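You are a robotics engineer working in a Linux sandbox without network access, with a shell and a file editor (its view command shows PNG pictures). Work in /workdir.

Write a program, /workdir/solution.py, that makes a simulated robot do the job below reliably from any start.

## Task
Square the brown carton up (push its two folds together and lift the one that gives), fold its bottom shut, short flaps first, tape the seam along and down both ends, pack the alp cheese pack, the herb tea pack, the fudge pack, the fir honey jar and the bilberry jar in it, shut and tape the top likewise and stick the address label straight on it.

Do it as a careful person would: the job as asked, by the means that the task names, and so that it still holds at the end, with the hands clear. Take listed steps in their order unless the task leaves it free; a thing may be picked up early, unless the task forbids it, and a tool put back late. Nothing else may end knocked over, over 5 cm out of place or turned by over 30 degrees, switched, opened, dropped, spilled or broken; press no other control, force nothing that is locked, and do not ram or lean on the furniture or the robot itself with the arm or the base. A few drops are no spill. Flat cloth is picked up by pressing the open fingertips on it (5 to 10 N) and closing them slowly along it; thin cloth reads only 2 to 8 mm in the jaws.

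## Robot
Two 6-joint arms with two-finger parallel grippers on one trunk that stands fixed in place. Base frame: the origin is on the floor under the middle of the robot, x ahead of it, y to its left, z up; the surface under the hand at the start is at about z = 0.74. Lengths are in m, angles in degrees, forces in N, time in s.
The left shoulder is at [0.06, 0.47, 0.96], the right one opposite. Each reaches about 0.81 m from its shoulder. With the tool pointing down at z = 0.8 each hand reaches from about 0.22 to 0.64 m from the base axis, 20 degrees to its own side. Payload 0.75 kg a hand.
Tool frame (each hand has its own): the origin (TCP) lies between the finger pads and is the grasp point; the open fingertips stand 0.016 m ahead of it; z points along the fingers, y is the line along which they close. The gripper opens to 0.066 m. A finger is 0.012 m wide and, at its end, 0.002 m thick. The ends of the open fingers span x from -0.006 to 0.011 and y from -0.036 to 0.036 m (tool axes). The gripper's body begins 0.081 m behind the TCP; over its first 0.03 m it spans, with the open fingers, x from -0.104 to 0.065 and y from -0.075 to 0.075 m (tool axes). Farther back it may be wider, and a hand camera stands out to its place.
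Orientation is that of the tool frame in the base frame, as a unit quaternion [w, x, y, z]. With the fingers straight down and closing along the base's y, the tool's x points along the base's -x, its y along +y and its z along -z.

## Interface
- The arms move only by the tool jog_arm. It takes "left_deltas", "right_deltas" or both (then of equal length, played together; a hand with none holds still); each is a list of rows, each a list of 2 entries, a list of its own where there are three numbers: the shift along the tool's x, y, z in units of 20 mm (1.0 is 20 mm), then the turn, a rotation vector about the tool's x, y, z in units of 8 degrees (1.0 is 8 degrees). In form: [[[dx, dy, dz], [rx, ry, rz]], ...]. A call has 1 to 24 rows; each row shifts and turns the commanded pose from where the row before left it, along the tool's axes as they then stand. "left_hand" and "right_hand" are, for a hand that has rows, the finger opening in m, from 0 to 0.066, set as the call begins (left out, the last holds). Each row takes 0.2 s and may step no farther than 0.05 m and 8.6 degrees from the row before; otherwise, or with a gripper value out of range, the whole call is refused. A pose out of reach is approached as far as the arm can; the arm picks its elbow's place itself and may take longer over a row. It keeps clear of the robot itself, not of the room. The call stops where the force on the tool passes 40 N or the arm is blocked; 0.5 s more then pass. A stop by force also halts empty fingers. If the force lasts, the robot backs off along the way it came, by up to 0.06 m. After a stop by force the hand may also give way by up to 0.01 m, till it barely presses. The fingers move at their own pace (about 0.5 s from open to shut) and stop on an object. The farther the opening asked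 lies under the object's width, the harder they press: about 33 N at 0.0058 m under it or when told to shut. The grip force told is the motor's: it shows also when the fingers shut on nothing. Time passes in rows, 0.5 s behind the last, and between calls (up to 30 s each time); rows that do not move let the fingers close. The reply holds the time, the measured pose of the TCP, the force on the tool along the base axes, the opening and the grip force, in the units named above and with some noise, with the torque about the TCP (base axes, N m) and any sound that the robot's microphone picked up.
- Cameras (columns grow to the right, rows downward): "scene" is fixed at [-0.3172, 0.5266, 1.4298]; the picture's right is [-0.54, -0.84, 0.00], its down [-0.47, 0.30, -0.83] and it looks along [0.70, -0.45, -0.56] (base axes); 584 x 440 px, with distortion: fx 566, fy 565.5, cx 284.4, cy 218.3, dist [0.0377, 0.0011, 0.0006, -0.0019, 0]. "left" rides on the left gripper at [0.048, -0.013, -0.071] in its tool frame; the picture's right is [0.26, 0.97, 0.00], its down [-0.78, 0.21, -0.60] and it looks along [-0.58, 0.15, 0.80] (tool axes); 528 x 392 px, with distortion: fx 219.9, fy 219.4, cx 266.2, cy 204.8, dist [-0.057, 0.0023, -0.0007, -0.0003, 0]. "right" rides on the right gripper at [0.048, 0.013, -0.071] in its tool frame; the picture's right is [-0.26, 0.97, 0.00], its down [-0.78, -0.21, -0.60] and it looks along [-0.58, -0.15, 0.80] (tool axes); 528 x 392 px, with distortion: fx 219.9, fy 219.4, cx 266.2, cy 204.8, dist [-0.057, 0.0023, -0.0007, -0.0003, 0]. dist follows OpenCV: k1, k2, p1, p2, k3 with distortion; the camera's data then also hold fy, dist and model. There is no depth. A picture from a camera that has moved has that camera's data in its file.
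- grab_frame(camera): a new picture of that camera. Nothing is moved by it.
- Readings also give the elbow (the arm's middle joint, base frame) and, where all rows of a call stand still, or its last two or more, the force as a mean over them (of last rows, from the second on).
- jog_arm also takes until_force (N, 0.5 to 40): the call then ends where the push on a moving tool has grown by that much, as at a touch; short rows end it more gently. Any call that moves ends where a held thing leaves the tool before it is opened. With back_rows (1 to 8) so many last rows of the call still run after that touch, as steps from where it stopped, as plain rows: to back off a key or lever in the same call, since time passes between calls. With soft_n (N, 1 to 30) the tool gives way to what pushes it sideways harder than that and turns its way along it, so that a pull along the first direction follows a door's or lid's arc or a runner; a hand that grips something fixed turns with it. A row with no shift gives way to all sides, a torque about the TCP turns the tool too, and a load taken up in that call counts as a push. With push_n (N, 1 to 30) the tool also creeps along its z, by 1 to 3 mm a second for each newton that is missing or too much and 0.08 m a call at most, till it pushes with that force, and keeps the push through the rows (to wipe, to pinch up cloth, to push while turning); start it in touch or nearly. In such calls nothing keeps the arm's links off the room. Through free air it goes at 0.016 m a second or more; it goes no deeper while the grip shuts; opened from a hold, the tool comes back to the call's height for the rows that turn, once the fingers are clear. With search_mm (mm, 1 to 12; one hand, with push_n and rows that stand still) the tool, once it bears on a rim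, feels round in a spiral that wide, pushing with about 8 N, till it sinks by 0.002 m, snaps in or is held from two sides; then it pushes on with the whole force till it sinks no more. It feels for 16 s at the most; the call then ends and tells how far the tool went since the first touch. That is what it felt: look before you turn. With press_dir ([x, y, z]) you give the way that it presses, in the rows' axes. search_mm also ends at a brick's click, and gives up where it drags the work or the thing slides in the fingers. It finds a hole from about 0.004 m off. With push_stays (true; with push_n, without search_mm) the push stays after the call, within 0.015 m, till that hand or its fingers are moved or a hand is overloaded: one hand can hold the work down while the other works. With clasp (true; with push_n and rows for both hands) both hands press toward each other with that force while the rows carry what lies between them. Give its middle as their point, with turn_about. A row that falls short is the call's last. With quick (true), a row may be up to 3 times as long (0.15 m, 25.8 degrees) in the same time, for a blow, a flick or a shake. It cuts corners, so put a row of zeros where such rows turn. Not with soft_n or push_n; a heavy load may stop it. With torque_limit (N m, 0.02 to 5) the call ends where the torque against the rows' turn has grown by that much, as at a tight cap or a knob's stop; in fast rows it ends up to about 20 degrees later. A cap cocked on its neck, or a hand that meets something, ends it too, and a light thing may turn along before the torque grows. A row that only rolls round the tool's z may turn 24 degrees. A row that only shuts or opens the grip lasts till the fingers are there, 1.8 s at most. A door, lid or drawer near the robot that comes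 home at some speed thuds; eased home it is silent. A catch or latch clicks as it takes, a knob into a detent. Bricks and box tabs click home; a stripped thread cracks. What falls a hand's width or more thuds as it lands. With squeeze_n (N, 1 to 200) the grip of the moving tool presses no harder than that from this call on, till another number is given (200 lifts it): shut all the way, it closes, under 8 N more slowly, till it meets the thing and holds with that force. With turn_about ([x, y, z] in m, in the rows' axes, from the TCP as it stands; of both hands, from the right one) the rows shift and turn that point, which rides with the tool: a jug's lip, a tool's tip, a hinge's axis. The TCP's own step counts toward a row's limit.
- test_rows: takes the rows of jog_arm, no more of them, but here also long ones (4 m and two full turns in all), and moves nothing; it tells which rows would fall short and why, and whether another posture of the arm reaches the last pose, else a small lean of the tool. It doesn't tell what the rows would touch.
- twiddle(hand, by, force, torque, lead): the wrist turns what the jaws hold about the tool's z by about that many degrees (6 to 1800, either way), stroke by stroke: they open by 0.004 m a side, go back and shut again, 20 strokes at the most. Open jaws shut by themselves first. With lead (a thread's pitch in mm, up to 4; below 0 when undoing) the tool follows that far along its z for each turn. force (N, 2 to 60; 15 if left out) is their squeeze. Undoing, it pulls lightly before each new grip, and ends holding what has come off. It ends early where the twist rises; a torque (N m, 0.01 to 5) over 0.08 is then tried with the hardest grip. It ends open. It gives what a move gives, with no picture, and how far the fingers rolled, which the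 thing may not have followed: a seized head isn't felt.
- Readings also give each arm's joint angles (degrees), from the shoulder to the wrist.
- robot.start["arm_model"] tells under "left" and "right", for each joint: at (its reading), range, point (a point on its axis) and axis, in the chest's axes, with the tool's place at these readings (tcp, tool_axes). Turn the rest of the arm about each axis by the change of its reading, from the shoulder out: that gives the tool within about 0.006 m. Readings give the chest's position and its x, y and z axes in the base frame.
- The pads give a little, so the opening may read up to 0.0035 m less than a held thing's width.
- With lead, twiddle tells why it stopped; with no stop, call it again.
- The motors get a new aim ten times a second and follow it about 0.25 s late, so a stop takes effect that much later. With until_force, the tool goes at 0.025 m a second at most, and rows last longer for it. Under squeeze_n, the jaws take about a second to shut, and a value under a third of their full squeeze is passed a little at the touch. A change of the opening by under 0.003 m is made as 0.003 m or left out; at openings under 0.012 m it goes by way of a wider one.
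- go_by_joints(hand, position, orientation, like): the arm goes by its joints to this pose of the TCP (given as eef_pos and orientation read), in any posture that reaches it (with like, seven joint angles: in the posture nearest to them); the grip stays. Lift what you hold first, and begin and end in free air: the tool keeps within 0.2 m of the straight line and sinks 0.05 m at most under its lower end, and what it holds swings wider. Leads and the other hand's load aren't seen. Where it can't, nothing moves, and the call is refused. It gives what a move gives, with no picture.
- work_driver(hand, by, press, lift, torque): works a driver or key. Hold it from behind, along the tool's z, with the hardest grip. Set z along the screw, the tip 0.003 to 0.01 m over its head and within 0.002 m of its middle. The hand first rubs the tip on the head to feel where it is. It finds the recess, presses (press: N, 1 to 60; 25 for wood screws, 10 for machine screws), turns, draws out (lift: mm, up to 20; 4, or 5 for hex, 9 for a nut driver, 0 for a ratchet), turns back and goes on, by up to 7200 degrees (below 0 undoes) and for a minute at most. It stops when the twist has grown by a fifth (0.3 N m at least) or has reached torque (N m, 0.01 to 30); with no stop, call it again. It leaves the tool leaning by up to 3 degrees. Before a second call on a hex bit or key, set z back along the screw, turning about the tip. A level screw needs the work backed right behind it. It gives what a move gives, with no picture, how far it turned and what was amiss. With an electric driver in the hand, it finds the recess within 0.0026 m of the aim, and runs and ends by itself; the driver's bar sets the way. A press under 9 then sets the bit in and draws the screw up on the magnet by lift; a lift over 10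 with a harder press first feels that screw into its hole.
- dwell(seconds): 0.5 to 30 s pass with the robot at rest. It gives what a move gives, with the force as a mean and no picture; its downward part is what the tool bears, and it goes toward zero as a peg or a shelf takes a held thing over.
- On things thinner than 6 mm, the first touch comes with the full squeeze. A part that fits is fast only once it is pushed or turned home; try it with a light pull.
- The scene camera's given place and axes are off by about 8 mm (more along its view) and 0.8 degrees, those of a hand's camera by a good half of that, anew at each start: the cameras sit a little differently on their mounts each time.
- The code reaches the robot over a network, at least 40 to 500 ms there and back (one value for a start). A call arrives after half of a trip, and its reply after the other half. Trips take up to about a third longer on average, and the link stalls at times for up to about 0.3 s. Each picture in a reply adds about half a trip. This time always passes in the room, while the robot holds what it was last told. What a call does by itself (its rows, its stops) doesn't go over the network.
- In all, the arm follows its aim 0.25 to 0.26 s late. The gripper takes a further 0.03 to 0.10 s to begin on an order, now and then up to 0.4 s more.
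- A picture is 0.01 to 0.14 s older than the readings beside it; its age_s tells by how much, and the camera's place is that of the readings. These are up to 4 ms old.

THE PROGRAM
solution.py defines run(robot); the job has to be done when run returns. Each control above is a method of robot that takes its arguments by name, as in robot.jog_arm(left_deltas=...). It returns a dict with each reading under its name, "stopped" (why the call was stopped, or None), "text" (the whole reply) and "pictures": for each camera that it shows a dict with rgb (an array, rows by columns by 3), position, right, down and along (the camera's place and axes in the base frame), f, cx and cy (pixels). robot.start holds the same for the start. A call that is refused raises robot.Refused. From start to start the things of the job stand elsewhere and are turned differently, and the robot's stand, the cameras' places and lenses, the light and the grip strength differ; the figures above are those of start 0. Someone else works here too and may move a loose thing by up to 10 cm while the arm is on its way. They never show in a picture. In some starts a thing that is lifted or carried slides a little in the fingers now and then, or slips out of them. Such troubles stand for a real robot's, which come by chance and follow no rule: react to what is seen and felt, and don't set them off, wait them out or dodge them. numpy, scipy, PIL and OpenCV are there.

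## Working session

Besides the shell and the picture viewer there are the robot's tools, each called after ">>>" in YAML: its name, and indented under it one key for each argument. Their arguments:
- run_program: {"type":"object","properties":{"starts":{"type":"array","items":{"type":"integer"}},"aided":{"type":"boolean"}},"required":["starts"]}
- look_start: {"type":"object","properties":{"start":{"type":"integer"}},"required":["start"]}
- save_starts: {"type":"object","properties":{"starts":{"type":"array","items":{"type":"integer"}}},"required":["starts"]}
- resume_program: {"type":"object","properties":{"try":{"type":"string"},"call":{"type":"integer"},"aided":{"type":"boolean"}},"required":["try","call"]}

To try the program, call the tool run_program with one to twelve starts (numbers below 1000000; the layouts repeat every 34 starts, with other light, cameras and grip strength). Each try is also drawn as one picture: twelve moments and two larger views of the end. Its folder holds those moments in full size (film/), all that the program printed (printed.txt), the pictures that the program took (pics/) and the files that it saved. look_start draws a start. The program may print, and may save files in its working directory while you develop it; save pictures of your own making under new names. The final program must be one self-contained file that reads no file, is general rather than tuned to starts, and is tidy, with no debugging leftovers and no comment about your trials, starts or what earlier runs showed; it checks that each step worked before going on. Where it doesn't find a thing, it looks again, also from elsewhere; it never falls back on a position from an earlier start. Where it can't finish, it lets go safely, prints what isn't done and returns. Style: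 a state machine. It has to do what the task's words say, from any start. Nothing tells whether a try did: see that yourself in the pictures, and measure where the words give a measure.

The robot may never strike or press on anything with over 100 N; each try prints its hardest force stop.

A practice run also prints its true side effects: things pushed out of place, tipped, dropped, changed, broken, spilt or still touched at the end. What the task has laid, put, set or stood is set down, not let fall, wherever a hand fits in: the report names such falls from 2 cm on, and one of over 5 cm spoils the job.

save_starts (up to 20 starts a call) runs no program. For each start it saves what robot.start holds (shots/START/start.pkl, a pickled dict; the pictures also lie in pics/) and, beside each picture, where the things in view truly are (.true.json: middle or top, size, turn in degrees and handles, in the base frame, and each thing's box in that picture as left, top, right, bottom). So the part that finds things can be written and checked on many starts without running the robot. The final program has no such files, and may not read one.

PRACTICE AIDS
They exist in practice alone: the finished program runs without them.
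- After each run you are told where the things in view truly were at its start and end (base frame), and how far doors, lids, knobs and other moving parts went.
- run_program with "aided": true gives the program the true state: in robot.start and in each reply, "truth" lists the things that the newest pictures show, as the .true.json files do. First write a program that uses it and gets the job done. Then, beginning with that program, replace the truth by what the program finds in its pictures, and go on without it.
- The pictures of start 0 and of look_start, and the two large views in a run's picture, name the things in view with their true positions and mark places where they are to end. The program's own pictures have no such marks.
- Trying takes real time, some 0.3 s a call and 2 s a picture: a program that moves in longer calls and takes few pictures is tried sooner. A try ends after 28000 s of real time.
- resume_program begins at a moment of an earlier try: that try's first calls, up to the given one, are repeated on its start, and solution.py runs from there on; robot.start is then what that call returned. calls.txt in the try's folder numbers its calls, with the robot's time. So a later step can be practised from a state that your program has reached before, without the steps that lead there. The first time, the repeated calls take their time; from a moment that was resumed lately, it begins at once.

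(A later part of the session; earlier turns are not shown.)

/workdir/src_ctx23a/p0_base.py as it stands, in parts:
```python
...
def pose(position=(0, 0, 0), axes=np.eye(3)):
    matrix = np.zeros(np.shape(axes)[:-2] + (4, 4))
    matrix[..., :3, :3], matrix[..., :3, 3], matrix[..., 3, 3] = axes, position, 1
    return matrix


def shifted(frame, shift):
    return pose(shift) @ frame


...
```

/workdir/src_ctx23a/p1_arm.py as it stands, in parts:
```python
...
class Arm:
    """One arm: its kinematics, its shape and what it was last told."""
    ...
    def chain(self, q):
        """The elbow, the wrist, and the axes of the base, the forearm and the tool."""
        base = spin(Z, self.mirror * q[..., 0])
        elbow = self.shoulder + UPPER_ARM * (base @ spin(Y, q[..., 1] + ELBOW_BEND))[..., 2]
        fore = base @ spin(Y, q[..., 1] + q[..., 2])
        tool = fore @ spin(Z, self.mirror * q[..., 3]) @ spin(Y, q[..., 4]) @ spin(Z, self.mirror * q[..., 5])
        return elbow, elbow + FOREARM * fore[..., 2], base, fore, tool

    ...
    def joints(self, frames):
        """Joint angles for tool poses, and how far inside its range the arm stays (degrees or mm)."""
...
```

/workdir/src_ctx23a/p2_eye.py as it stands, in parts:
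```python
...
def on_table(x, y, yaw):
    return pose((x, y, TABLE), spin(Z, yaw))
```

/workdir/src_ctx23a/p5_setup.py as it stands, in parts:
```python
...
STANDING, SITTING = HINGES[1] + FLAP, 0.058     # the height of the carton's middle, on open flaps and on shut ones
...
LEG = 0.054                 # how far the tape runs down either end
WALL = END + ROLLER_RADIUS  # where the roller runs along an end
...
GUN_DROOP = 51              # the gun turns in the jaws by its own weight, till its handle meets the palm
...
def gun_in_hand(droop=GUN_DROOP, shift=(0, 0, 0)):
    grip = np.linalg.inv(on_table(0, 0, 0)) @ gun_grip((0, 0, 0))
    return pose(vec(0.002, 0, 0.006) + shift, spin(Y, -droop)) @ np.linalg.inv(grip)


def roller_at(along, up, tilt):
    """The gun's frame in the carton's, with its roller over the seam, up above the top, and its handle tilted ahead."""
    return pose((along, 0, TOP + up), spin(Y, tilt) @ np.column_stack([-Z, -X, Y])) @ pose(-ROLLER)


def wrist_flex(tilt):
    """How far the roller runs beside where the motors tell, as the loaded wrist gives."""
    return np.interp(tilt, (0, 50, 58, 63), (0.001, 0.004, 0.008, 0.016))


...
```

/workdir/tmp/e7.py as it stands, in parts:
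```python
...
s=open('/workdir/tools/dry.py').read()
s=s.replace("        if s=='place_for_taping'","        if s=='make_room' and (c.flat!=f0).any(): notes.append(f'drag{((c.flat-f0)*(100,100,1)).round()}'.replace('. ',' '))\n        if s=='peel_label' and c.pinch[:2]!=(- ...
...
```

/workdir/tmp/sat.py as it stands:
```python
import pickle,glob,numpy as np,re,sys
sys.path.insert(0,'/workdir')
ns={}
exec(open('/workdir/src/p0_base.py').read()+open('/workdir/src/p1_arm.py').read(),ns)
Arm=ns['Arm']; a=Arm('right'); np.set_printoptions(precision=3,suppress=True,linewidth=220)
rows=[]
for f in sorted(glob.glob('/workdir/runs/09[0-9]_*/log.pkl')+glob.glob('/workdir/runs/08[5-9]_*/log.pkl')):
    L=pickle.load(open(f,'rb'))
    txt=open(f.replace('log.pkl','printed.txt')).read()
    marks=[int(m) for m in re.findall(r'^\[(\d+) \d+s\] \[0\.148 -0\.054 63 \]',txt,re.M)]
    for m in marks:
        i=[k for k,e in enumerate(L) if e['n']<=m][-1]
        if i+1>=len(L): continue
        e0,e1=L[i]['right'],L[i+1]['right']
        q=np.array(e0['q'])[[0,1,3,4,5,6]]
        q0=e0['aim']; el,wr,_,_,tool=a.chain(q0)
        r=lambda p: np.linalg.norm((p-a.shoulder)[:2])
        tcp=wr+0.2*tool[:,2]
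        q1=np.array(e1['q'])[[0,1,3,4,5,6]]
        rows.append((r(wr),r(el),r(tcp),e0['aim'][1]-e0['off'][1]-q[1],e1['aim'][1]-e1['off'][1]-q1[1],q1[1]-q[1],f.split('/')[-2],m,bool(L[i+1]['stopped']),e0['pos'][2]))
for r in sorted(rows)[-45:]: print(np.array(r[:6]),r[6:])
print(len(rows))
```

```bash
cd /workdir; cat >> tmp/sat.py <<'E'
print()
for r in sorted(rows):
    if r[9]>0.96: continue
    txt=open(f'/workdir/runs/{r[6]}/printed.txt').read()
    head=txt[:re.search(r'^\[%d \d+s\] \[0\.148'%r[7],txt,re.M).start()]
    box=re.findall(r'\] box (\[.*?\] az \d+)',head)[-1]; gun=re.findall(r'\] gun (\[.*?\])',head)[-1]
    print(np.array(r[:3]),r[6],box,gun)
E
python3 tmp/sat.py | sed -n '47,100p'; sed -n 1,140p src/p5_setup.py
```

```text
[0.515 0.256 0.604] 086_start52 [0.371 -0.025 0.798] az 156 [36.956 0.008 -0.001 0 0 -0 -1.548 0.067 -1.619]
[0.519 0.256 0.593] 086_start52 [0.377 -0.028 0.798] az 158 [43.289 0.008 -0.001 0 -0 -0 -1.385 -0.11 -1.34 ]
[0.522 0.257 0.587] 086_start52 [0.375 -0.027 0.798] az 158 [45.171 0.009 -0.001 0 -0.001 -0 -0.774 -0.159 -0.686]
[0.534 0.263 0.596] 086_start52 [0.372 -0.025 0.798] az 157 [45.772 0.008 -0.005 0 -0.001 -0.001 -0.26 0.086 0.34 ]
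[0.537 0.264 0.594] 086_start52 [0.377 -0.028 0.798] az 158 [48.863 0.008 -0.001 0 0 -0 -0.4 -0.014 -0.051]
[0.542 0.267 0.602] 085_start108 [0.375 -0.028 0.798] az 157 [47.532 0.006 -0.005 0 -0.001 -0.001 -0.227 0.033 0.23 ]
[0.545 0.27  0.611] 085_start108 [0.384 -0.009 0.798] az 157 [46.299 0.007 -0.007 0 -0.001 -0.001 -0.194 0.077 0.354]
[0.547 0.268 0.586] 098_start155 [0.407 -0.059 0.798] az 153 [53.274 0.005 -0.001 0 -0 -0 -0.006 -0.058 0.031]
[0.548 0.27  0.595] 085_start108 [0.375 -0.028 0.798] az 157 [51.424 0.005 -0.004 0 -0.001 -0 -0.457 0.17 0.295]
[0.55  0.272 0.609] 085_start108 [0.383 -0.008 0.798] az 157 [48.412 0.005 -0.003 0 -0.001 -0 -0.373 0.252 0.139]
[0.551 0.273 0.614] 086_start52 [0.38 -0.003 0.798] az 156 [45.782 0.008 -0.002 0 -0 -0 -0.684 0.075 -0.455]
[0.551 0.273 0.61 ] 085_start108 [0.384 -0.009 0.798] az 157 [47.905 0.005 -0.005 0 -0.001 -0.001 -0.291 0.02 0.474]
[0.555 0.273 0.596] 098_start144 [0.364 -0.026 0.798] az 157 [51.76 0.007 -0.001 0 0 -0 -0.172 -0.011 0.005]
[0.555 0.275 0.611] 085_start108 [0.381 -0.008 0.798] az 156 [48.086 0.005 -0.004 0 -0.001 -0 -0.581 0.014 -0.246]
[0.559 0.276 0.603] 096_start133 [0.372 -0.016 0.798] az 158 [52.778 0.005 -0.006 0 -0.001 -0.001 -0.527 -0.028 -0.019]
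[0.561 0.278 0.608] 098_start136 [0.375 -0.023 0.798] az 156 [50.66 0.008 -0.005 0 -0.001 -0.001 -0.73 0.033 -0.448]
[0.563 0.278 0.612] 086_start52 [0.381 -0.004 0.798] az 156 [50.216 0.002 -0.001 0 -0 -0 -0.363 -0.058 0.166]
[0.563 0.279 0.604] 098_start141 [0.358 -0.026 0.798] az 156 [50.637 0.009 -0.003 0 -0.001 -0 -0.666 0.03 0.242]
[0.565 0.279 0.601] 086_start52 [0.372 -0.025 0.798] az 157 [53.546 0.005 0 0 -0.001 0 -0.626 0.099 0.397]
[0.566 0.281 0.605] 096_start125 [0.359 -0.018 0.798] az 157 [51.836 0.005 -0.004 0 -0 -0 -0.688 -0.009 -0.081]
[0.567 0.281 0.623] 085_start108 [0.382 -0.009 0.798] az 156 [48.484 0.006 -0.002 0 -0.001 -0 -0.438 -0.001 0.316]
[0.567 0.28  0.603] 098_start158 [0.372 -0.017 0.798] az 157 [53.989 0.002 -0.003 0 0.001 -0 -0.019 0.176 -0.057]
[0.568 0.281 0.6  ] 098_start163 [0.355 -0.031 0.798] az 155 [51.826 0.005 -0.001 0 -0.001 -0 -0.177 -0.017 -0.198]
[0.568 0.281 0.608] 096_start129 [0.372 -0.016 0.798] az 157 [52.417 0.005 -0.001 0 -0 -0 -0.629 -0.031 -0.169]
[0.569 0.281 0.601] 098_start139 [0.36 -0.023 0.798] az 156 [53.388 0.004 -0.003 0 0 -0 -0.21 -0.058 -0.207]
[0.571 0.283 0.602] 096_start132 [0.359 -0.025 0.798] az 155 [52.784 0.002 -0.001 0 -0 -0 -0.49 -0.045 -0.049]
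[0.572 0.283 0.606] 096_start127 [0.357 -0.023 0.798] az 155 [51.937 0.001 -0.004 0 -0.001 -0 0.031 -0.019 -0.329]
[0.576 0.286 0.604] 096_start128 [0.356 -0.028 0.798] az 154 [52.809 0.003 -0.005 0 -0.001 -0.001 -0.344 -0.037 0.333]
[0.576 0.286 0.615] 096_start130 [0.371 -0.004 0.798] az 157 [53.079 0.003 -0.003 0 -0 -0 -0.828 0.201 0.139]
[0.578 0.287 0.62 ] 085_start108 [0.382 -0.009 0.798] az 156 [52.759 0.006 0 0 -0.001 0 -0.515 0.123 0.455]
[0.583 0.29  0.614] 098_start142 [0.357 -0.014 0.798] az 155 [53.413 0.003 -0.007 0 -0.001 -0.001 -0.224 -0.051 0.228]
[0.584 0.291 0.625] 096_start134 [0.362 -0.019 0.798] az 153 [49.25 0.01 -0.005 0 -0 -0.001 -0.335 0.075 -0.058]
[0.587 0.292 0.622] 098_start140 [0.36 -0.016 0.798] az 153 [49.565 0.007 0.004 0 0.001 0 -0.918 0.033 0.556]
[0.59  0.294 0.625] 096_start126 [0.361 -0.01 0.798] az 154 [50.994 0.006 0.001 0 -0.001 0 -0.084 0.002 0.282]
[0.591 0.295 0.626] 098_start140 [0.36 -0.016 0.798] az 153 [50.011 0.008 -0 0 -0.001 -0 -0.437 -0.215 0.279]
[0.591 0.295 0.623] 098_start135 [0.364 -0.012 0.798] az 154 [51.99 0.005 -0.001 0 0 -0 -0.307 -0.019 0.161]
[0.593 0.296 0.628] 098_start140 [0.36 -0.016 0.798] az 153 [49.559 0.011 0.003 0 -0 0 -0.952 -0.217 1.128]
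[0.594 0.297 0.619] 098_start137 [0.359 -0.018 0.798] az 153 [53.622 0.005 -0.001 0 -0 -0 -0.564 0.182 -0.184]
[0.599 0.3   0.617] 096_start131 [0.363 -0.014 0.798] az 155 [56.739 0.004 0.004 0 0 0 -0.218 -0.165 0.48 ]


# ---------------------------------------------------------------- setting the carton up

PLATE = 0.18                # how far the robot's base plate reaches over the table
STANDING, SITTING = HINGES[1] + FLAP, 0.058     # the height of the carton's middle, on open flaps and on shut ones
BOTTOM_PLACE, TOP_PLACE = vec(0.355, -0.05, 153), vec(0.365, 0.005, 155)
FOLD_TRIES = (-0.002, 14), (-0.004, 19), (0, 19), (-0.003, 24), (-0.001, 24)      # the right finger's height, and the squeeze
RAISED = 72                 # from this angle on the walls can be bent by pressing on their top corner
ROLLS = (0, 180)
FLAP_GRIPS = list(itertools.product(range(-60, 61, 6), ROLLS))
LEG = 0.054                 # how far the tape runs down either end
WALL = END + ROLLER_RADIUS  # where the roller runs along an end
GUN_WEIGHT = 5
GUN_GAP = 0.046             # the opening with which the hand goes round the gun's handle
GUN_DROOP = 51              # the gun turns in the jaws by its own weight, till its handle meets the palm
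GUN_BALLS = vec((0, 0, 0.014, 0.016), (0, 0, 0.044, 0.016), (-0.03, 0.015, 0.029, 0.033), (-0.065, 0.03, 0.029, 0.033),
                *[(*(ROLL + 0.025 * heading(a))[:2], 0.029, 0.037) for a in (0, 90, 180, 270)],
                (-0.17, 0.035, 0.015, 0.02), (-0.17, 0.06, 0.015, 0.02))


def left_fold(flat, shear):
    """Where the left fold is pushed to as the walls rise, which keeps the right one within reach."""
    return FOLD - np.interp(shear, (54, 64, 84), (0, 0.25, 1)) * np.clip(flat[1, 3] + 0.095, 0, 0.125)


def left_at_fold(flat, shear, fold, along, lean, swing, roll):
    """The shut hand's fingertips push the left fold, and the wall just above it once that is steep."""
    axes = leaning(np.interp(shear, (30, 70), (lean, 42)), 90 + swing) @ spin(Z, roll)
    up = np.interp(shear, (42, 54, 74), (0, 0.007, 0.012))
    return flat @ at_tip(vec(along, fold + 0.002 + 0.4 * up - up * cos(shear), up), axes)


def right_at_fold(flat, shear, fold, along, swing, late_swing, roll, lean):
    """The open hand's outer finger bears on the right fold, in the notch that opens between its two walls."""
    axes = leaning(np.interp(shear, (5, 15, 20, 75), (lean, 15, 15, 38)), np.interp(shear, (30, 90), (swing, late_swing)) - 90)
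    edge = vec(along, fold - 0.24 - 0.17 * cos(shear), 0.004 + 0.17 * sin(shear))
    return flat @ at_tip(edge + OPEN / 2 * axes[:, 1] * np.sign(axes[2, 1]), axes @ spin(Z, roll))


def fold_ways(flat, lean=15, late_swings=(0,)):
    """For either hand: its way while the carton is squared as a function of its options, those, and its opening.

    A late swing gives the right hand more reach, but its fingertip then lies across the fold and holds less surely.
    """
    def way(hand, stages):
        return lambda *option: [hand(flat, *stages[0], *option) @ pose(-0.05 * Z)] + [hand(flat, *stage, *option) for stage in stages]

    stages = [(shear, left_fold(flat, shear)) for shear in (2, 30, 54, 64, 84, 110, 137)]
    return [(way(left_at_fold, [(2, FOLD + 0.008)] + stages[:-2]),
             list(itertools.product((0, -0.025, 0.025), (35, 26, 18), (0, -20, 20), ROLLS)), 0),
            (way(right_at_fold, [(0, FOLD - 0.008)] + stages),
             list(itertools.product((0, -0.018, 0.018), (0, -15, 15, -28), late_swings, ROLLS, [lean])), OPEN)]


def carrying(frames, slant, roll):
    """The left hand before the carton's flap at +y, then on it as the carton goes through some frames."""
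    grip = pose((0, HALF_WIDTH, HINGES[1] + 0.072), spin(Y, slant) @ axes_from(-Z, Y) @ spin(Z, roll))
    return [frames[0] @ grip @ pose(-0.05 * Z)] + [frame @ grip for frame in frames]


def grip_dislike(slant, _):
    """Slanted far, the gripper's body nudges the flap next to the one it takes."""
    return abs(slant) / 100 + 1.2 * (abs(slant) > 50)


def standing_up(start, goal, early=0):
    """The frames through which the lying carton is turned onto its end. Some of its turn about the upright may come early."""
    yaw, turn = azimuth(-start[:3, 2]), azimuth(-goal[:3, 1]) - azimuth(-start[:3, 2])
    stages = [(0, 0, 0, 0), (15, 0.1, 0, 0.01), (28, 0.2, 0.07, 0.02), (40, 0.3, 0.15, 0.03), (53, 0.42, 0.3, 0.04),
              (65, 0.55, 0.45, 0.05), (85, 0.8, 0.8, 0.045), (90, 1, 1, 0.035), (90, 1, 1, 0)]
    return [pose((*(start[:2, 3] + moved * (goal - start)[:2, 3]), TABLE + lift + STANDING * sin(pitch) + SIDE * cos(pitch)),
                 spin(Z, yaw + turned * turn + (1 - turned) * early * (pitch > 0)) @ spin(Y, pitch) @ LYING)
            for pitch, moved, turned, lift in stages]


def squared(flat):
    """The frame in which the carton comes to lie as it is squared."""
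    centre = carry(flat, (left_fold(flat, 90) - 0.12) * Y)
    return lying((*centre[:2], azimuth(flat[:3, 0])), 90)


def outline(low, high, frame):
    """Points round the foot of a cuboid."""
    sides = np.linspace(vec(*low[:2]), vec(*high[:2]), 15)
    points = [(x, y) for x in sides[:, 0] for y in sides[[0, -1], 1]] + [(x, y) for x in sides[[0, -1], 0] for y in sides[:, 1]]
    return carry(frame, np.c_[points, np.full(len(points), 0.005)])


def flat_outline(place):
    return outline((-STANDING, -FOLD), (STANDING, FOLD), on_table(*place))


def room(points, blocks):
    return min(block.distance(points).min() for block in blocks)


def effort(move):
    """The trouble of moving a thing over the table."""
    return 0.5 * move.any() + 8 * np.linalg.norm(move * (1, 1, 0.003))


def crowding(outlines, blocks):
    """For each of some outlines, a cost that grows as it comes close to any of some blocks."""
    return 3 * np.maximum(1 - np.min([block.distance(outlines).min(-1) for block in blocks], 0) / 0.03, 0) ** 2


def gun_room(gun):
    """The room that the lying tape gun takes up, with that of the hand that takes it."""
    return gun.blocks + [Block.spanning((-0.225, -0.044, 0), (-0.125, 0.113, 0.2), gun.frame)]


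def gun_grip(place, roll=180):
    """The hand round the lying tape gun's handle. In a deeper grip the gun would swing aside when it is pressed on."""
    return on_table(*place) @ pose((-0.196, 0.0345, 0.03), spin(Z, roll) @ DOWN)


def gun_in_hand(droop=GUN_DROOP, shift=(0, 0, 0)):
    grip = np.linalg.inv(on_table(0, 0, 0)) @ gun_grip((0, 0, 0))
    return pose(vec(0.002, 0, 0.006) + shift, spin(Y, -droop)) @ np.linalg.inv(grip)


def roller_at(along, up, tilt):
    """The gun's frame in the carton's, with its roller over the seam, up above the top, and its handle tilted ahead."""
    return pose((along, 0, TOP + up), spin(Y, tilt) @ np.column_stack([-Z, -X, Y])) @ pose(-ROLLER)


def wrist_flex(tilt):
    """How far the roller runs beside where the motors tell, as the loaded wrist gives."""
    return np.interp(tilt, (0, 50, 58, 63), (0.001, 0.004, 0.008, 0.016))


def footprints(frames):
    """Points round the foot of the standing carton, for each of some frames."""
    frames = np.array(frames)
    points = outline((-END, -SIDE), (END, SIDE), np.eye(4)) @ np.swapaxes(frames[:, :3, :3], 1, 2) + frames[:, None, :3, 3]
    return points * (1, 1, 0) + (TABLE + 0.005) * Z


class SetUp(Cell):
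```

```bash
cd /workdir; sed -n 486,511p src/p5_setup.py; sed -n 1,175p src/p7_pack.py
```

```text
            raise Trouble("the flap is not in the hand")
        try:
            body.move({left: poses[2:4]}, step=0.015, turn=4, rest=0, push={left: 1.5 * Z})
            body.move({left: poses[4:-1]}, step=0.015, turn=4, rest=3)
        finally:
            self.carton.frame = frames[np.argmin(np.linalg.norm(np.array(poses[1:])[:, :3, 3] - left.where[:3, 3], axis=1))]
        body.move({left: shifted(poses[-1], 0.003 * Z)}, step=0.006, rest=2, push={left: 0 * Z})
        body.grip(left, 0.03)
        body.move({left: shifted(left.target @ pose(-0.06 * Z), 0.02 * Z)}, step=0.015)

    def stand_up(self):
        """Takes the lying carton by its uppermost bottom flap and stands it on its other end."""
        goal = self.work_place()
        self.carry_carton(*(standing_up(self.carton.frame, goal, early) for early in (0, 10, 20)))
        self.carton = Carton(goal, self.carton.shear)
        self.inspect(0.025)

    def find_fallen(self):
        """After a mishap, finds out how the carton has come to rest, and names the state to go on with."""
        centre, seam = self.carton.frame[:2, 3], 130 + wrap(azimuth(self.carton.frame[:3, 0]) - 130, 180)
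        guesses = [("true_up", Carton(lying((*centre, self.flat[2] + turn), 90))) for turn in (0, 60)]
        guesses += [("fold_short_flaps", Carton(on_table(*centre, yaw) @ pose(STANDING * Z))) for yaw in (seam, 140)]
        state, self.carton = self.likeliest(guesses)
        if state == "true_up":
            self.flat = flat_of(self.carton)
        return state


# ---------------------------------------------------------------- turning over and packing

CLASP = 13
TURNING = vec(0.37, -0.03, 0.97)
FLOOR = -HINGES[0] + BOARD / 2
# Where the goods go: along and across the seam, their turn, and tilts of the hand that are easy there.
# They stand staggered, which leaves room for the fingers.
SLOTS = {"alp cheese pack": (-0.068, -0.026, 0, (-30, -18, 18, 30)), "herb tea pack": (0.07, -0.031, 90, (-24, -12, 0, 12)),
         "fudge pack": (0.008, 0.037, 90, (-18, -6, 6)), "fir honey jar": (-0.062, 0.044, 0, (-30, -18, 18)),
         "bilberry jar": (0.07, 0.05, 0, (-30, -12, 12))}
TILTS = range(-36, 37, 6)
RIGHTING = (-54, -45, -36, 36, 45, 54)      # the tilts from its axis at which a toppled jar can be taken and stood up
SPLAYED = -46               # where the top flaps rest once they are bent outward
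PACKING = Carton(on_table(*TOP_PLACE) @ pose(SITTING * Z), upper=np.full(4, float(SPLAYED)))


def clasping(frame, arm, pitch, height, back, swing, roll):
    """The open hand with one of the carton's upright corners between its fingertips."""
    slant = (52 if arm.name == "left" else 45) + swing
    outward, across = heading(-slant), heading(90 - slant)
    point = vec(END, -SIDE, height) + (back - OPEN / 2 * sin(2 * slant)) * outward + OPEN / 2 * cos(2 * slant) * across
    axes = spin(across, pitch) @ axes_from(-outward, -across) @ spin(Z, roll)
    return frame @ pose(axes=spin(Z, 90 + 90 * arm.mirror)) @ at_tip(point, axes)


def diagonal(frame):
    """The direction from the corner that the right hand clasps to that of the left."""
    return frame[:3, :3] @ unit(vec(END, -SIDE, 0))


def gripping(thing, turn, tilt, lean=0):
    """The hand across a thing, in that thing's frame. It tilts along the thing and leans across it."""
    height = thing.high[2] / 2 if thing.toppled else thing.high[2] - 0.011
    return pose(height * Z, spin(Z, turn) @ spin(Y, tilt) @ spin(X, lean) @ DOWN) @ pose(-0.009 * Z)


def taking(thing, place, grasp):
    """The hand over a thing at a place on the table, and round it."""
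    return [shifted(thing.frame_at(place) @ grasp, up * Z) for up in (0.06, 0)]


def turns_of(thing):
    """The turns that leave a thing's outline as it is."""
    return range(0, 360, 15 if thing.is_jar else 180)


class Pack(Shut):
    """The steps from the taped bottom to the filled carton."""

    turned = None           # the carton as it is to stand once it is turned over
    packed = 0              # how many of the goods are in it
    taken = None            # the thing in the left hand
    grasp = None            # the hand's frame in that of the thing

    def lead_clasped(self, legs, height):
        """Clasps two corners of the carton, leads it along some legs and lets go.

        Each leg is a list of the carton's frames, each with the share of its full slope that a hand has there.
        """
        body, stages = self.body, [stage for leg in legs for stage in leg]

        def hand(arm, stage, pitch, *option, back=0.0):
            return clasping(stage[0], arm, pitch * stage[1], height, back, *option)

        def ranking(arm):
            return self.ranked(arm, lambda *option: [hand(arm, stages[0], *option, back=0.05)]
                               + [hand(arm, stage, *option) for stage in stages] + [hand(arm, stages[-1], *option, back=0.05)],
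                               itertools.product((35, 22, 48), (0, -8, 8), ROLLS),
                               self.blocks(carton=False), lambda pitch, swing, _: abs(pitch - 35) / 50 + abs(swing) / 20, gap=OPEN)

        def hands(leg, back=0.0):
            return {arm: [hand(arm, stage, *option, back=back) for stage in leg] for arm, option in chosen.items()}

        def squeeze(stage, force):
            return {arm: arm.mirror * force * diagonal(stage[0]) for arm in self.arms}

        chosen = self.choose_pair(*map(ranking, self.arms), (OPEN, OPEN), lambda left, right: abs(left[0] - right[0]) / 50)
        starts = {arm: way[0] for arm, way in hands(stages[:1], 0.02).items()}
        self.approach(starts, dict.fromkeys(starts, OPEN), {arm: -0.04 * start[:3, 2] for arm, start in starts.items()},
                      self.confirm_carton)
        body.move(hands(stages[:1]), rows=8, rest=2, push=squeeze(stages[0], CLASP))
        for leg in legs:
            slack = sum((arm.where - arm.target)[:3, 3] @ unit(arm.push) for arm in self.arms)
            say('slack', round(slack, 4), true_box())
            if slack > 0.014:
                raise Trouble("the carton is not between the hands")
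            body.move(hands(leg), step=0.015, turn=5, push=squeeze(leg[-1], CLASP))
        body.move(hands(stages[-1:], 0.005), rows=6, push=squeeze(stages[-1], 0))
        body.move(hands(stages[-1:], 0.05), step=0.015)

    def slide(self, goal):
        """Slides the standing carton to another frame."""
        start = self.carton.frame
        frames = between(shifted(start, 0.004 * Z), shifted(goal, 0.004 * Z), np.linspace(0, 1, 5))
        self.lead_clasped([[(start, -1)] + [(frame, -1) for frame in frames] + [(shifted(goal, -0.003 * Z), -1)]], 0.015)
        self.carton.frame = goal
        self.inspect(0.02, (1, 6, 1, 6))

    def draw(self, goal):
        """Draws the standing carton to another frame by one of its upright flaps."""
        start = self.carton.frame
        turned = pose(start[:3, 3] + 0.3 * (goal - start)[:3, 3], goal[:3, :3])
        self.carry_carton([start, *between(shifted(start, 0.002 * Z), shifted(turned, 0.002 * Z), np.linspace(0, 1, 6)), goal, goal])
        self.carton.frame = goal

    def bring_back(self):
        """After a mishap, brings the carton back if it has been pushed far, and names the state to go on with."""
        if self.attempt < 2:
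            self.inspect(0.03, 8)
            start, goal = self.carton.frame, self.work_place()
            if np.linalg.norm((start - goal)[:2, 3]) > 0.045 or abs(turn_between(start, goal)[2]) > 25:
                (self.draw if abs(self.carton.upper[1]) < 8 else self.slide)(goal)
        return self.task

    def place_for_taping(self):
        """Slides the carton back to its place, should it have got out of the tape gun's reach, or too close to something."""
        self.inspect(0.02, (1, 6, 1, 6), SHUT)
        frames = self.carton.frame, self.work_place()
        now, there = self.taping_costs(frames) + self.standing_costs(frames) + crowding(footprints(frames), gun_room(self.gun))
        say('place costs', round(now, 2), round(there, 2))
        if now > max(0.7, there + 0.3) and self.attempt < 3:
            self.slide(frames[1])

    def tidy_gun(self):
        """Brings the tape gun back to where it belongs if it lies too far off, and first makes room for it."""
        for _ in range(3):
            off = np.linalg.inv(self.gun_home.block.frame) @ self.gun.block.frame
            say('gun off', off[:2, 3], azimuth(off[:3, 0]))
            if np.linalg.norm(off[:2, 3]) < 0.04 and abs(azimuth(off[:3, 0])) < 26:
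                return
            self.find_gun()
            start = self.carton.frame
            shifts = vec(*itertools.product(np.arange(-2, 7) / 100, np.arange(0, 13) / 100, [0]))
            frames = [shifted(start, shift) for shift in shifts]
            outlines, costs = footprints(frames), self.standing_costs(frames) + [effort(shift) for shift in shifts]
            gun, costs = min(((gun, costs + cost + crowding(outlines, gun_room(gun))) for gun, cost in self.homes()),
                             key=lambda home: home[1].min())
            if shifts[costs.argmin()].any():
                self.slide(frames[costs.argmin()])
            self.shift_gun(gun.place)
        raise Trouble("the tape gun does not stay where it is put")

    def turning_place(self):
        """A point on the table round which the carton can turn without meeting anything."""
        points = vec(*itertools.product(np.arange(35, 45) / 100, np.arange(-10, 9) / 100, [TABLE + 0.005]))
        clear = np.min([block.distance(points) for block in self.blocks(carton=False)], 0) - np.hypot(END, SIDE)
        return points[np.argmin(np.linalg.norm(points[:, :2] - (0.37, -0.02), axis=1) + 3 * np.maximum(0.025 - clear, 0)
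                                + 9 * np.maximum(self.edge + 0.08 - points[:, 0], 0)), :2]

    def turn_over(self):
        """Lifts the carton by two opposite corners and turns it about the line between them."""
        self.inspect(0.02, 2)
        start, end = self.carton.frame, vec(*self.turning_place(), TABLE + SITTING)
        middle, yaw = TURNING + (end - TURNING) * (0.6, 0.6, 0), 90 - azimuth(diagonal(start))
        rising = [(pose(start[:3, 3] + (middle - start[:3, 3]) * (k * k, k * k, k), spin(Z, yaw * k * k) @ start[:3, :3]), k / 2 - 1)
                  for k in np.linspace(0, 1, 5)]
        turning = [(pose(middle, spin(Y, angle) @ rising[-1][0][:3, :3]), -cos(angle) / 2) for angle in range(15, 181, 15)]
        axes = turning[-1][0][:3, :3]
        sinking = [(pose(end + (middle - end) * (k * k, k * k, k) - 0.002 * Z, axes), 1 - k / 2) for k in (0.7, 0.4, 0.1, 0)]
        self.turned = Carton(pose(end, axes @ spin(X, 180)), lower=np.full(4, 90.0))
        self.lead_clasped([rising[:2], rising[2:], turning, sinking], -0.02)
        self.carton = self.turned
        self.inspect(0.02)
        self.upright, self.turned = True, None

    def find_turned(self):
        """After a mishap, finds out which way up the carton stands, and names the state to go on with."""
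        centre = self.carton.frame[:2, 3]
        guesses = [("turn_over", Carton(on_table(*centre, yaw) @ pose(STANDING * Z), upper=np.full(4, 90.0))) for yaw in (90, 150)]
        guesses += [("align", self.turned)] if self.turned else []
        state, self.carton = self.likeliest(guesses)
        self.upright = state == "align"
        return state
```

```bash
cd /workdir; cat tools/off.py | head -60; cat tools/dryall.sh
```

```text
"""offline access to a run's pictures"""
import sys,glob,json,pickle,time,os
exec(''.join(open(f).read() for f in sorted(glob.glob('/workdir/src/p[0-9]_*.py'))))
np.set_printoptions(precision=3,suppress=True,linewidth=220)
def rawpic(f):
    d=json.load(open(f[:-4]+'.json')); d['rgb']=cv2.imread(f)[...,::-1].copy(); return d
class Rig:
    def __init__(s,run):
        s.dir=f'/workdir/runs/{run}'; s.shots=pickle.load(open(s.dir+'/shots.pkl','rb'))
        files=sorted((f for f in glob.glob(s.dir+'/pics/*.png') if not os.path.basename(f).startswith('000_')),key=lambda f:int(os.path.basename(f).split('_')[0]))
        s.files=files[len(files)-len(s.shots):]
        s.arms=[Arm('left'),Arm('right')]; s.cams=[Camera('left',s.arms[0]),Camera('right',s.arms[1]),Camera('scene')]
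        s.truth={t['name']:t for e in s.shots for t in e['truth'] or []}
    def view(s,k):
        e=s.shots[k]
        for a,q,l in zip(s.arms,e['read'],e['load']): a.read=q; a.load=l
        v=View([c for c in s.cams if c.name==e['cam']][0],rawpic(s.files[k]),s.arms,e['gap']); v.truth={t['name']:t for t in e['truth'] or []}; v.n=e['n']; return v
def flat_true(T):
    c=T['brown carton']; a=c['yaw']+90; return np.r_[(vec(*c['centre'])-0.085*heading(a+90))[:2],a]
def draw(v,shapes,colour=None,col=(255,0,255)):
    im=v.rgb[...,::-1].copy()
    if colour: im=(im*(0.35+0.65*v.likeness(colour)[...,None])).astype(np.uint8)
    im[(v.open==0)&(np.indices(v.open.shape).sum(0)%4==0)]=(160,60,0)
    for sh in shapes:
        f,p,w=rim_marks(sh,0.006); loc=placed(np.linalg.inv(v.frame()),sh); P=np.einsum('nk,nkj->nj',p,loc[f]); u=v.pixels(P)
        ok=(P[:,2]>0.02)&(first_hit(loc,v.rays(u))>P[:,2]-0.006)
        for x,y in u[ok]:
            if 0<=x<im.shape[1]-1 and 0<=y<im.shape[0]-1: cv2.circle(im,(int(round(x*8)),int(round(y*8))),7,col,-1,cv2.LINE_AA,3)
    return im
def sheet(ims,cols,scale=0.6,name='/workdir/tmp/m.png'):
    w,h=int(528*scale),int(392*scale); ims=[cv2.resize(i,(w,h),interpolation=cv2.INTER_AREA) for i in ims]; ims+=[ims[0]*0]*(-len(ims)%cols)
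    cv2.imwrite(name,np.vstack([np.hstack(ims[i:i+cols]) for i in range(0,len(ims),cols)]))
def survey(st):
    cal=pickle.load(open('/workdir/tmp/cal.pkl','rb'))[st]; r=Rig(f'044_start{st}')
    for a,o in zip(r.arms,cal[0]): a.offsets=o
    for c,(k,t) in zip(r.cams,cal[1]): c.correction,c.table_colour=k,t
    r.V=[r.view(k) for k in range(len(r.shots))]; r.flat=cal[2]; r.fix=on_table(*cal[2])@np.linalg.inv(on_table(*flat_true(r.truth))); return r
def crop(v,shapes,centre,size=0.2,out=380,colour=None):
    loc=within(v.frame(),centre); u=v.pixels(loc); k=out/(2*size*v.focus[0]/np.linalg.norm(loc)); M=np.array([[k,0,out/2-k*u[0]],[0,k,out/2-k*u[1]]])
    im=v.rgb[...,::-1]
    if colour: im=(im*(0.35+0.65*v.likeness(colour)[...,None])).astype(np.uint8)
    im=cv2.warpAffine(np.ascontiguousarray(im),M,(out,out),flags=cv2.INTER_CUBIC)
    for sh in shapes:
        f,p,w=rim_marks(sh,size/35); L=placed(np.linalg.inv(v.frame()),sh); P=np.einsum('nk,nkj->nj',p,L[f]); q=v.pixels(P)
        ok=(P[:,2]>0.02)&(first_hit(L,v.rays(q))>P[:,2]-0.004)
        for x,y in np.clip(q[ok]*k+M[:,2],-99,9999): cv2.circle(im,(int(x*8),int(y*8)),7,(255,255,0),-1,cv2.LINE_AA,3)
    return im
def tiles(ims,cols,name='/workdir/tmp/m.png'):
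    ims=list(ims)+[ims[0]*0]*(-len(ims)%cols); cv2.imwrite(name,np.vstack([np.hstack(ims[i:i+cols]) for i in range(0,len(ims),cols)]))
def nearest(V,p,n):
    def cost(v):
        loc=within(v.frame(),p); return np.linalg.norm(loc)/v.focus[0]*220+9*(v.sample(v.open,v.pixels(loc)[None])[0]<.9 or loc[2]<0)+0.2*np.linalg.norm(loc[:2])/np.linalg.norm(loc)
    return sorted(V,key=cost)[:n]
import types
def fake(st,cls):
    sys.path.insert(0,'/workdir/tools'); import layouts as LY
    L=pickle.load(open('/workdir/tmp/lay.pkl','rb'))[st]; T={**L['T'],**LY.layout(st)}; c=cls(types.SimpleNamespace(start=pickle.load(open(f'/workdir/shots/{st}/start.pkl','rb'))))
    o,_,_,a=LY.carton(T); c.flat=np.r_[o,a]; c.loose=[]; c.missing=[]
    for g in c.goods+[c.gun,c.label]:
        t=T.get(g.name if g is not c.gun else 'red tape gun')
#!/bin/bash
cd /workdir; export OMP_NUM_THREADS=1 OPENBLAS_NUM_THREADS=1; L=${@:-$(seq 0 33)}
echo $L | tr ' ' '\n' | xargs -P2 -n3 python3 tools/dry.py 2>&1 | sort -n > tmp/dry.txt; cat tmp/dry.txt
```

```bash
cd /workdir; sed -n 175,215p src/p7_pack.py; cat > tmp/tp.py <<'E'
exec(open('/workdir/tools/off.py').read())
a=Arm('right')
stages = [(-WALL - 0.04, -0.02, 0), (-WALL, -LEG, -3), (0, 0.012, 15), (0.152, 0.012, 58), (WALL, -0.012, 63),(WALL, -LEG, 63), (WALL + 0.04, -0.01, 40), (WALL + 0.02, 0.05, 25)]
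for h in SITTING,STANDING:
 for x,y in (0.36,-0.02),(0.37,-0.02),(0.36,-0.04),(0.38,-0.04),(0.355,-0.05):
  for az in 150,155,158,160,165:
    F=on_table(x,y,az)@pose(h*Z)
    guns=F@np.array([shifted(roller_at(*s), -1.45 * wrist_flex(s[2]) * Y) for s in stages])
    out=[]
    for more in -4,0,4:
        q,m=a.joints(guns@np.linalg.inv(gun_in_hand(GUN_DROOP+more,(0.006,0,-0.002)))); w=a.chain(q)[1]
        out.append((m.round().astype(int),np.linalg.norm((w-a.shoulder)[:,:2],axis=1).max().round(3)))
    print(round(h,3),x,y,az,out[1][0],'r',out[1][1],'| min',out[0][0].min(),out[2][0].min())
E
python3 tmp/tp.py
```

```text
        return state

    def align(self):
        """Brings the open carton to where it is to be packed and taped."""
        for _ in range(3):
            self.inspect(0.02)
            start, goal = self.carton.frame, self.work_place()
            if np.linalg.norm((start - goal)[:2, 3]) < 0.012 and abs(turn_between(start, goal)[2]) < 5:
                return
            self.draw(goal)
        raise Trouble("the carton does not stay where it is put")

    def splay(self):
        """Bends the top flaps outward, out of the hand's way."""
        if self.attempt:
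            self.measure_flaps(0, 1, 2, 3)
        for first, flaps in (1, {self.left: 3, self.right: 1}), (0, {self.left: 0, self.right: 2}):
            angles = self.carton.upper[first::2]
            if max(angles) > -30:
                stages = [(angle, 0.068) for angle in np.linspace(max(angles) + 4, -88, 10)]
                self.push_flaps({arm: (flap, stages) for arm, flap in flaps.items()}, 1, 10)
                self.carton.upper[first::2] = SPLAYED
        self.measure_flaps(0, 1, 2, 3)
        if max(self.carton.upper) > -30:
            raise Trouble("a flap still stands in the way")

    def slot(self, thing, turn=0, skew=0):
        """The frame in which a thing is let go in the carton. It may be skewed, to stand on one edge."""
        along, across, yaw, _ = SLOTS[thing.name]
        rest = pose((along, across, FLOOR + 0.02 + thing.high[1] * abs(sin(skew))), spin(Z, yaw + turn) @ spin(X, skew))
        return self.carton.frame @ rest @ pose(-0.02 * Z)

    def ways_in(self, thing, grasp):
        """The ranked ways to put a thing into its slot. The flaps give way, so they count as splayed farther."""
        def way(turn, skew):
            return [shifted(self.slot(thing, turn, skew) @ grasp, up * Z) for up in (0.125, 0.05, 0.004)]

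        blocks = replace(self.carton, upper=self.carton.upper - 15).panel_blocks[:8]
        blocks += [Block.spanning(other.low, other.high, self.slot(other)) for other in self.goods[:self.packed]]
        return self.ranked(self.left, way, itertools.product(turns_of(thing), (0, -6, 6, -12, 12)), blocks,
                           lambda _, skew: abs(skew) / 30, gap=2 * thing.high[1] + 0.008, touching=self.taken is thing)
0.058 0.36 -0.02 150 [40 38 38  2  1  1 25 40] r 0.595 | min 6 -13
0.058 0.36 -0.02 155 [35 38 36 21 16 13 33 46] r 0.56 | min 16 9
0.058 0.36 -0.02 158 [32 35 35 27 21 18 38 50] r 0.539 | min 20 15
0.058 0.36 -0.02 160 [27 33 34 30 24 20 40 52] r 0.526 | min 23 15
0.058 0.36 -0.02 165 [ 8 28 34 37 31 27 47 47] r 0.547 | min 18 -3
0.058 0.37 -0.02 150 [38 39 38  4  3  2 25 40] r 0.593 | min 7 -11
0.058 0.37 -0.02 155 [33 36 36 22 17 13 34 46] r 0.558 | min 16 10
0.058 0.37 -0.02 158 [26 33 35 27 22 18 38 50] r 0.537 | min 20 15
0.058 0.37 -0.02 160 [19 31 35 30 25 21 41 51] r 0.535 | min 23 7
0.058 0.37 -0.02 165 [ 0 26 34 37 32 27 47 47] r 0.555 | min 10 -11
0.058 0.36 -0.04 150 [42 38 36 17 11  8 30 45] r 0.575 | min 12 4
0.058 0.36 -0.04 155 [38 40 34 26 21 17 37 51] r 0.541 | min 20 14
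0.058 0.36 -0.04 158 [34 37 34 31 25 21 42 53] r 0.52 | min 23 19
0.058 0.36 -0.04 160 [32 36 33 34 28 24 44 51] r 0.516 | min 26 22
0.058 0.36 -0.04 165 [17 31 33 40 34 30 50 46] r 0.537 | min 27 6
0.058 0.38 -0.04 150 [38 40 36 18 13 10 31 45] r 0.571 | min 13 6
0.058 0.38 -0.04 155 [33 36 35 27 22 18 38 50] r 0.536 | min 20 15
0.058 0.38 -0.04 158 [27 33 34 32 26 22 42 51] r 0.526 | min 24 15
0.058 0.38 -0.04 160 [19 31 34 35 29 25 45 49] r 0.534 | min 27 8
0.058 0.38 -0.04 165 [ 0 26 33 41 35 31 48 45] r 0.554 | min 11 -10
0.058 0.355 -0.05 150 [44 37 36 19 14 11 32 47] r 0.567 | min 14 7
0.058 0.355 -0.05 155 [40 42 34 28 23 19 39 53] r 0.533 | min 21 16
0.058 0.355 -0.05 158 [37 39 33 32 27 23 43 53] r 0.512 | min 25 21
0.058 0.355 -0.05 160 [35 38 32 35 29 25 46 51] r 0.507 | min 26 23
0.058 0.355 -0.05 165 [25 33 32 42 36 31 51 46] r 0.527 | min 26 14
0.142 0.36 -0.02 150 [ 24  42  53 -21 -15  -5  -3  -6] r 0.594 | min -7 -35
0.142 0.36 -0.02 155 [ 6 35 52 12 18 18 26 15] r 0.56 | min 18 -7
0.142 0.36 -0.02 158 [-5 24 51 29 25 24 38 27] r 0.539 | min 7 -17
0.142 0.36 -0.02 160 [-12  18  51  33  29  27  42  35] r 0.525 | min 0 -24
0.142 0.36 -0.02 165 [-30   1  50  41  37  34  49  49] r 0.532 | min -19 -41
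0.142 0.37 -0.02 150 [ 16  40  52 -19 -13  -3  -1  -6] r 0.593 | min -5 -33
0.142 0.37 -0.02 155 [-2 27 52 14 20 19 28 15] r 0.558 | min 11 -14
0.142 0.37 -0.02 158 [-12  17  52  30  26  24  39  27] r 0.537 | min 0 -24
0.142 0.37 -0.02 160 [-20  10  51  33  30  28  42  35] r 0.522 | min -8 -31
0.142 0.37 -0.02 165 [-37  -7  51  42  38  35  50  50] r 0.538 | min -26 -49
0.142 0.36 -0.04 150 [32 45 52 -2  4 13 15 10] r 0.575 | min 12 -16
0.142 0.36 -0.04 155 [14 40 50 28 25 23 38 30] r 0.541 | min 26 2
0.142 0.36 -0.04 158 [ 3 33 50 34 30 28 43 42] r 0.52 | min 15 -9
0.142 0.36 -0.04 160 [-4 27 49 37 33 31 46 46] r 0.516 | min 8 -15
0.142 0.36 -0.04 165 [-21  10  49  44  41  38  52  50] r 0.523 | min -10 -32
0.142 0.38 -0.04 150 [17 41 52  2  8 15 18 10] r 0.571 | min 16 -12
0.142 0.38 -0.04 155 [-1 28 51 30 26 24 39 30] r 0.536 | min 11 -13
0.142 0.38 -0.04 158 [-12  18  50  35  31  29  44  42] r 0.52 | min 0 -24
0.142 0.38 -0.04 160 [-19  11  50  39  35  32  47  47] r 0.522 | min -7 -30
0.142 0.38 -0.04 165 [-37  -6  50  46  42  39  54  52] r 0.538 | min -26 -48
0.142 0.355 -0.05 150 [39 47 51  6 12 16 23 18] r 0.567 | min 20 -8
0.142 0.355 -0.05 155 [22 43 50 31 27 25 41 38] r 0.533 | min 28 9
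0.142 0.355 -0.05 158 [11 40 49 36 32 30 44 44] r 0.512 | min 23 -1
0.142 0.355 -0.05 160 [ 4 35 49 39 35 33 46 46] r 0.507 | min 16 -8
0.142 0.355 -0.05 165 [-13  18  48  43  42  39  51  51] r 0.52 | min -2 -25
```

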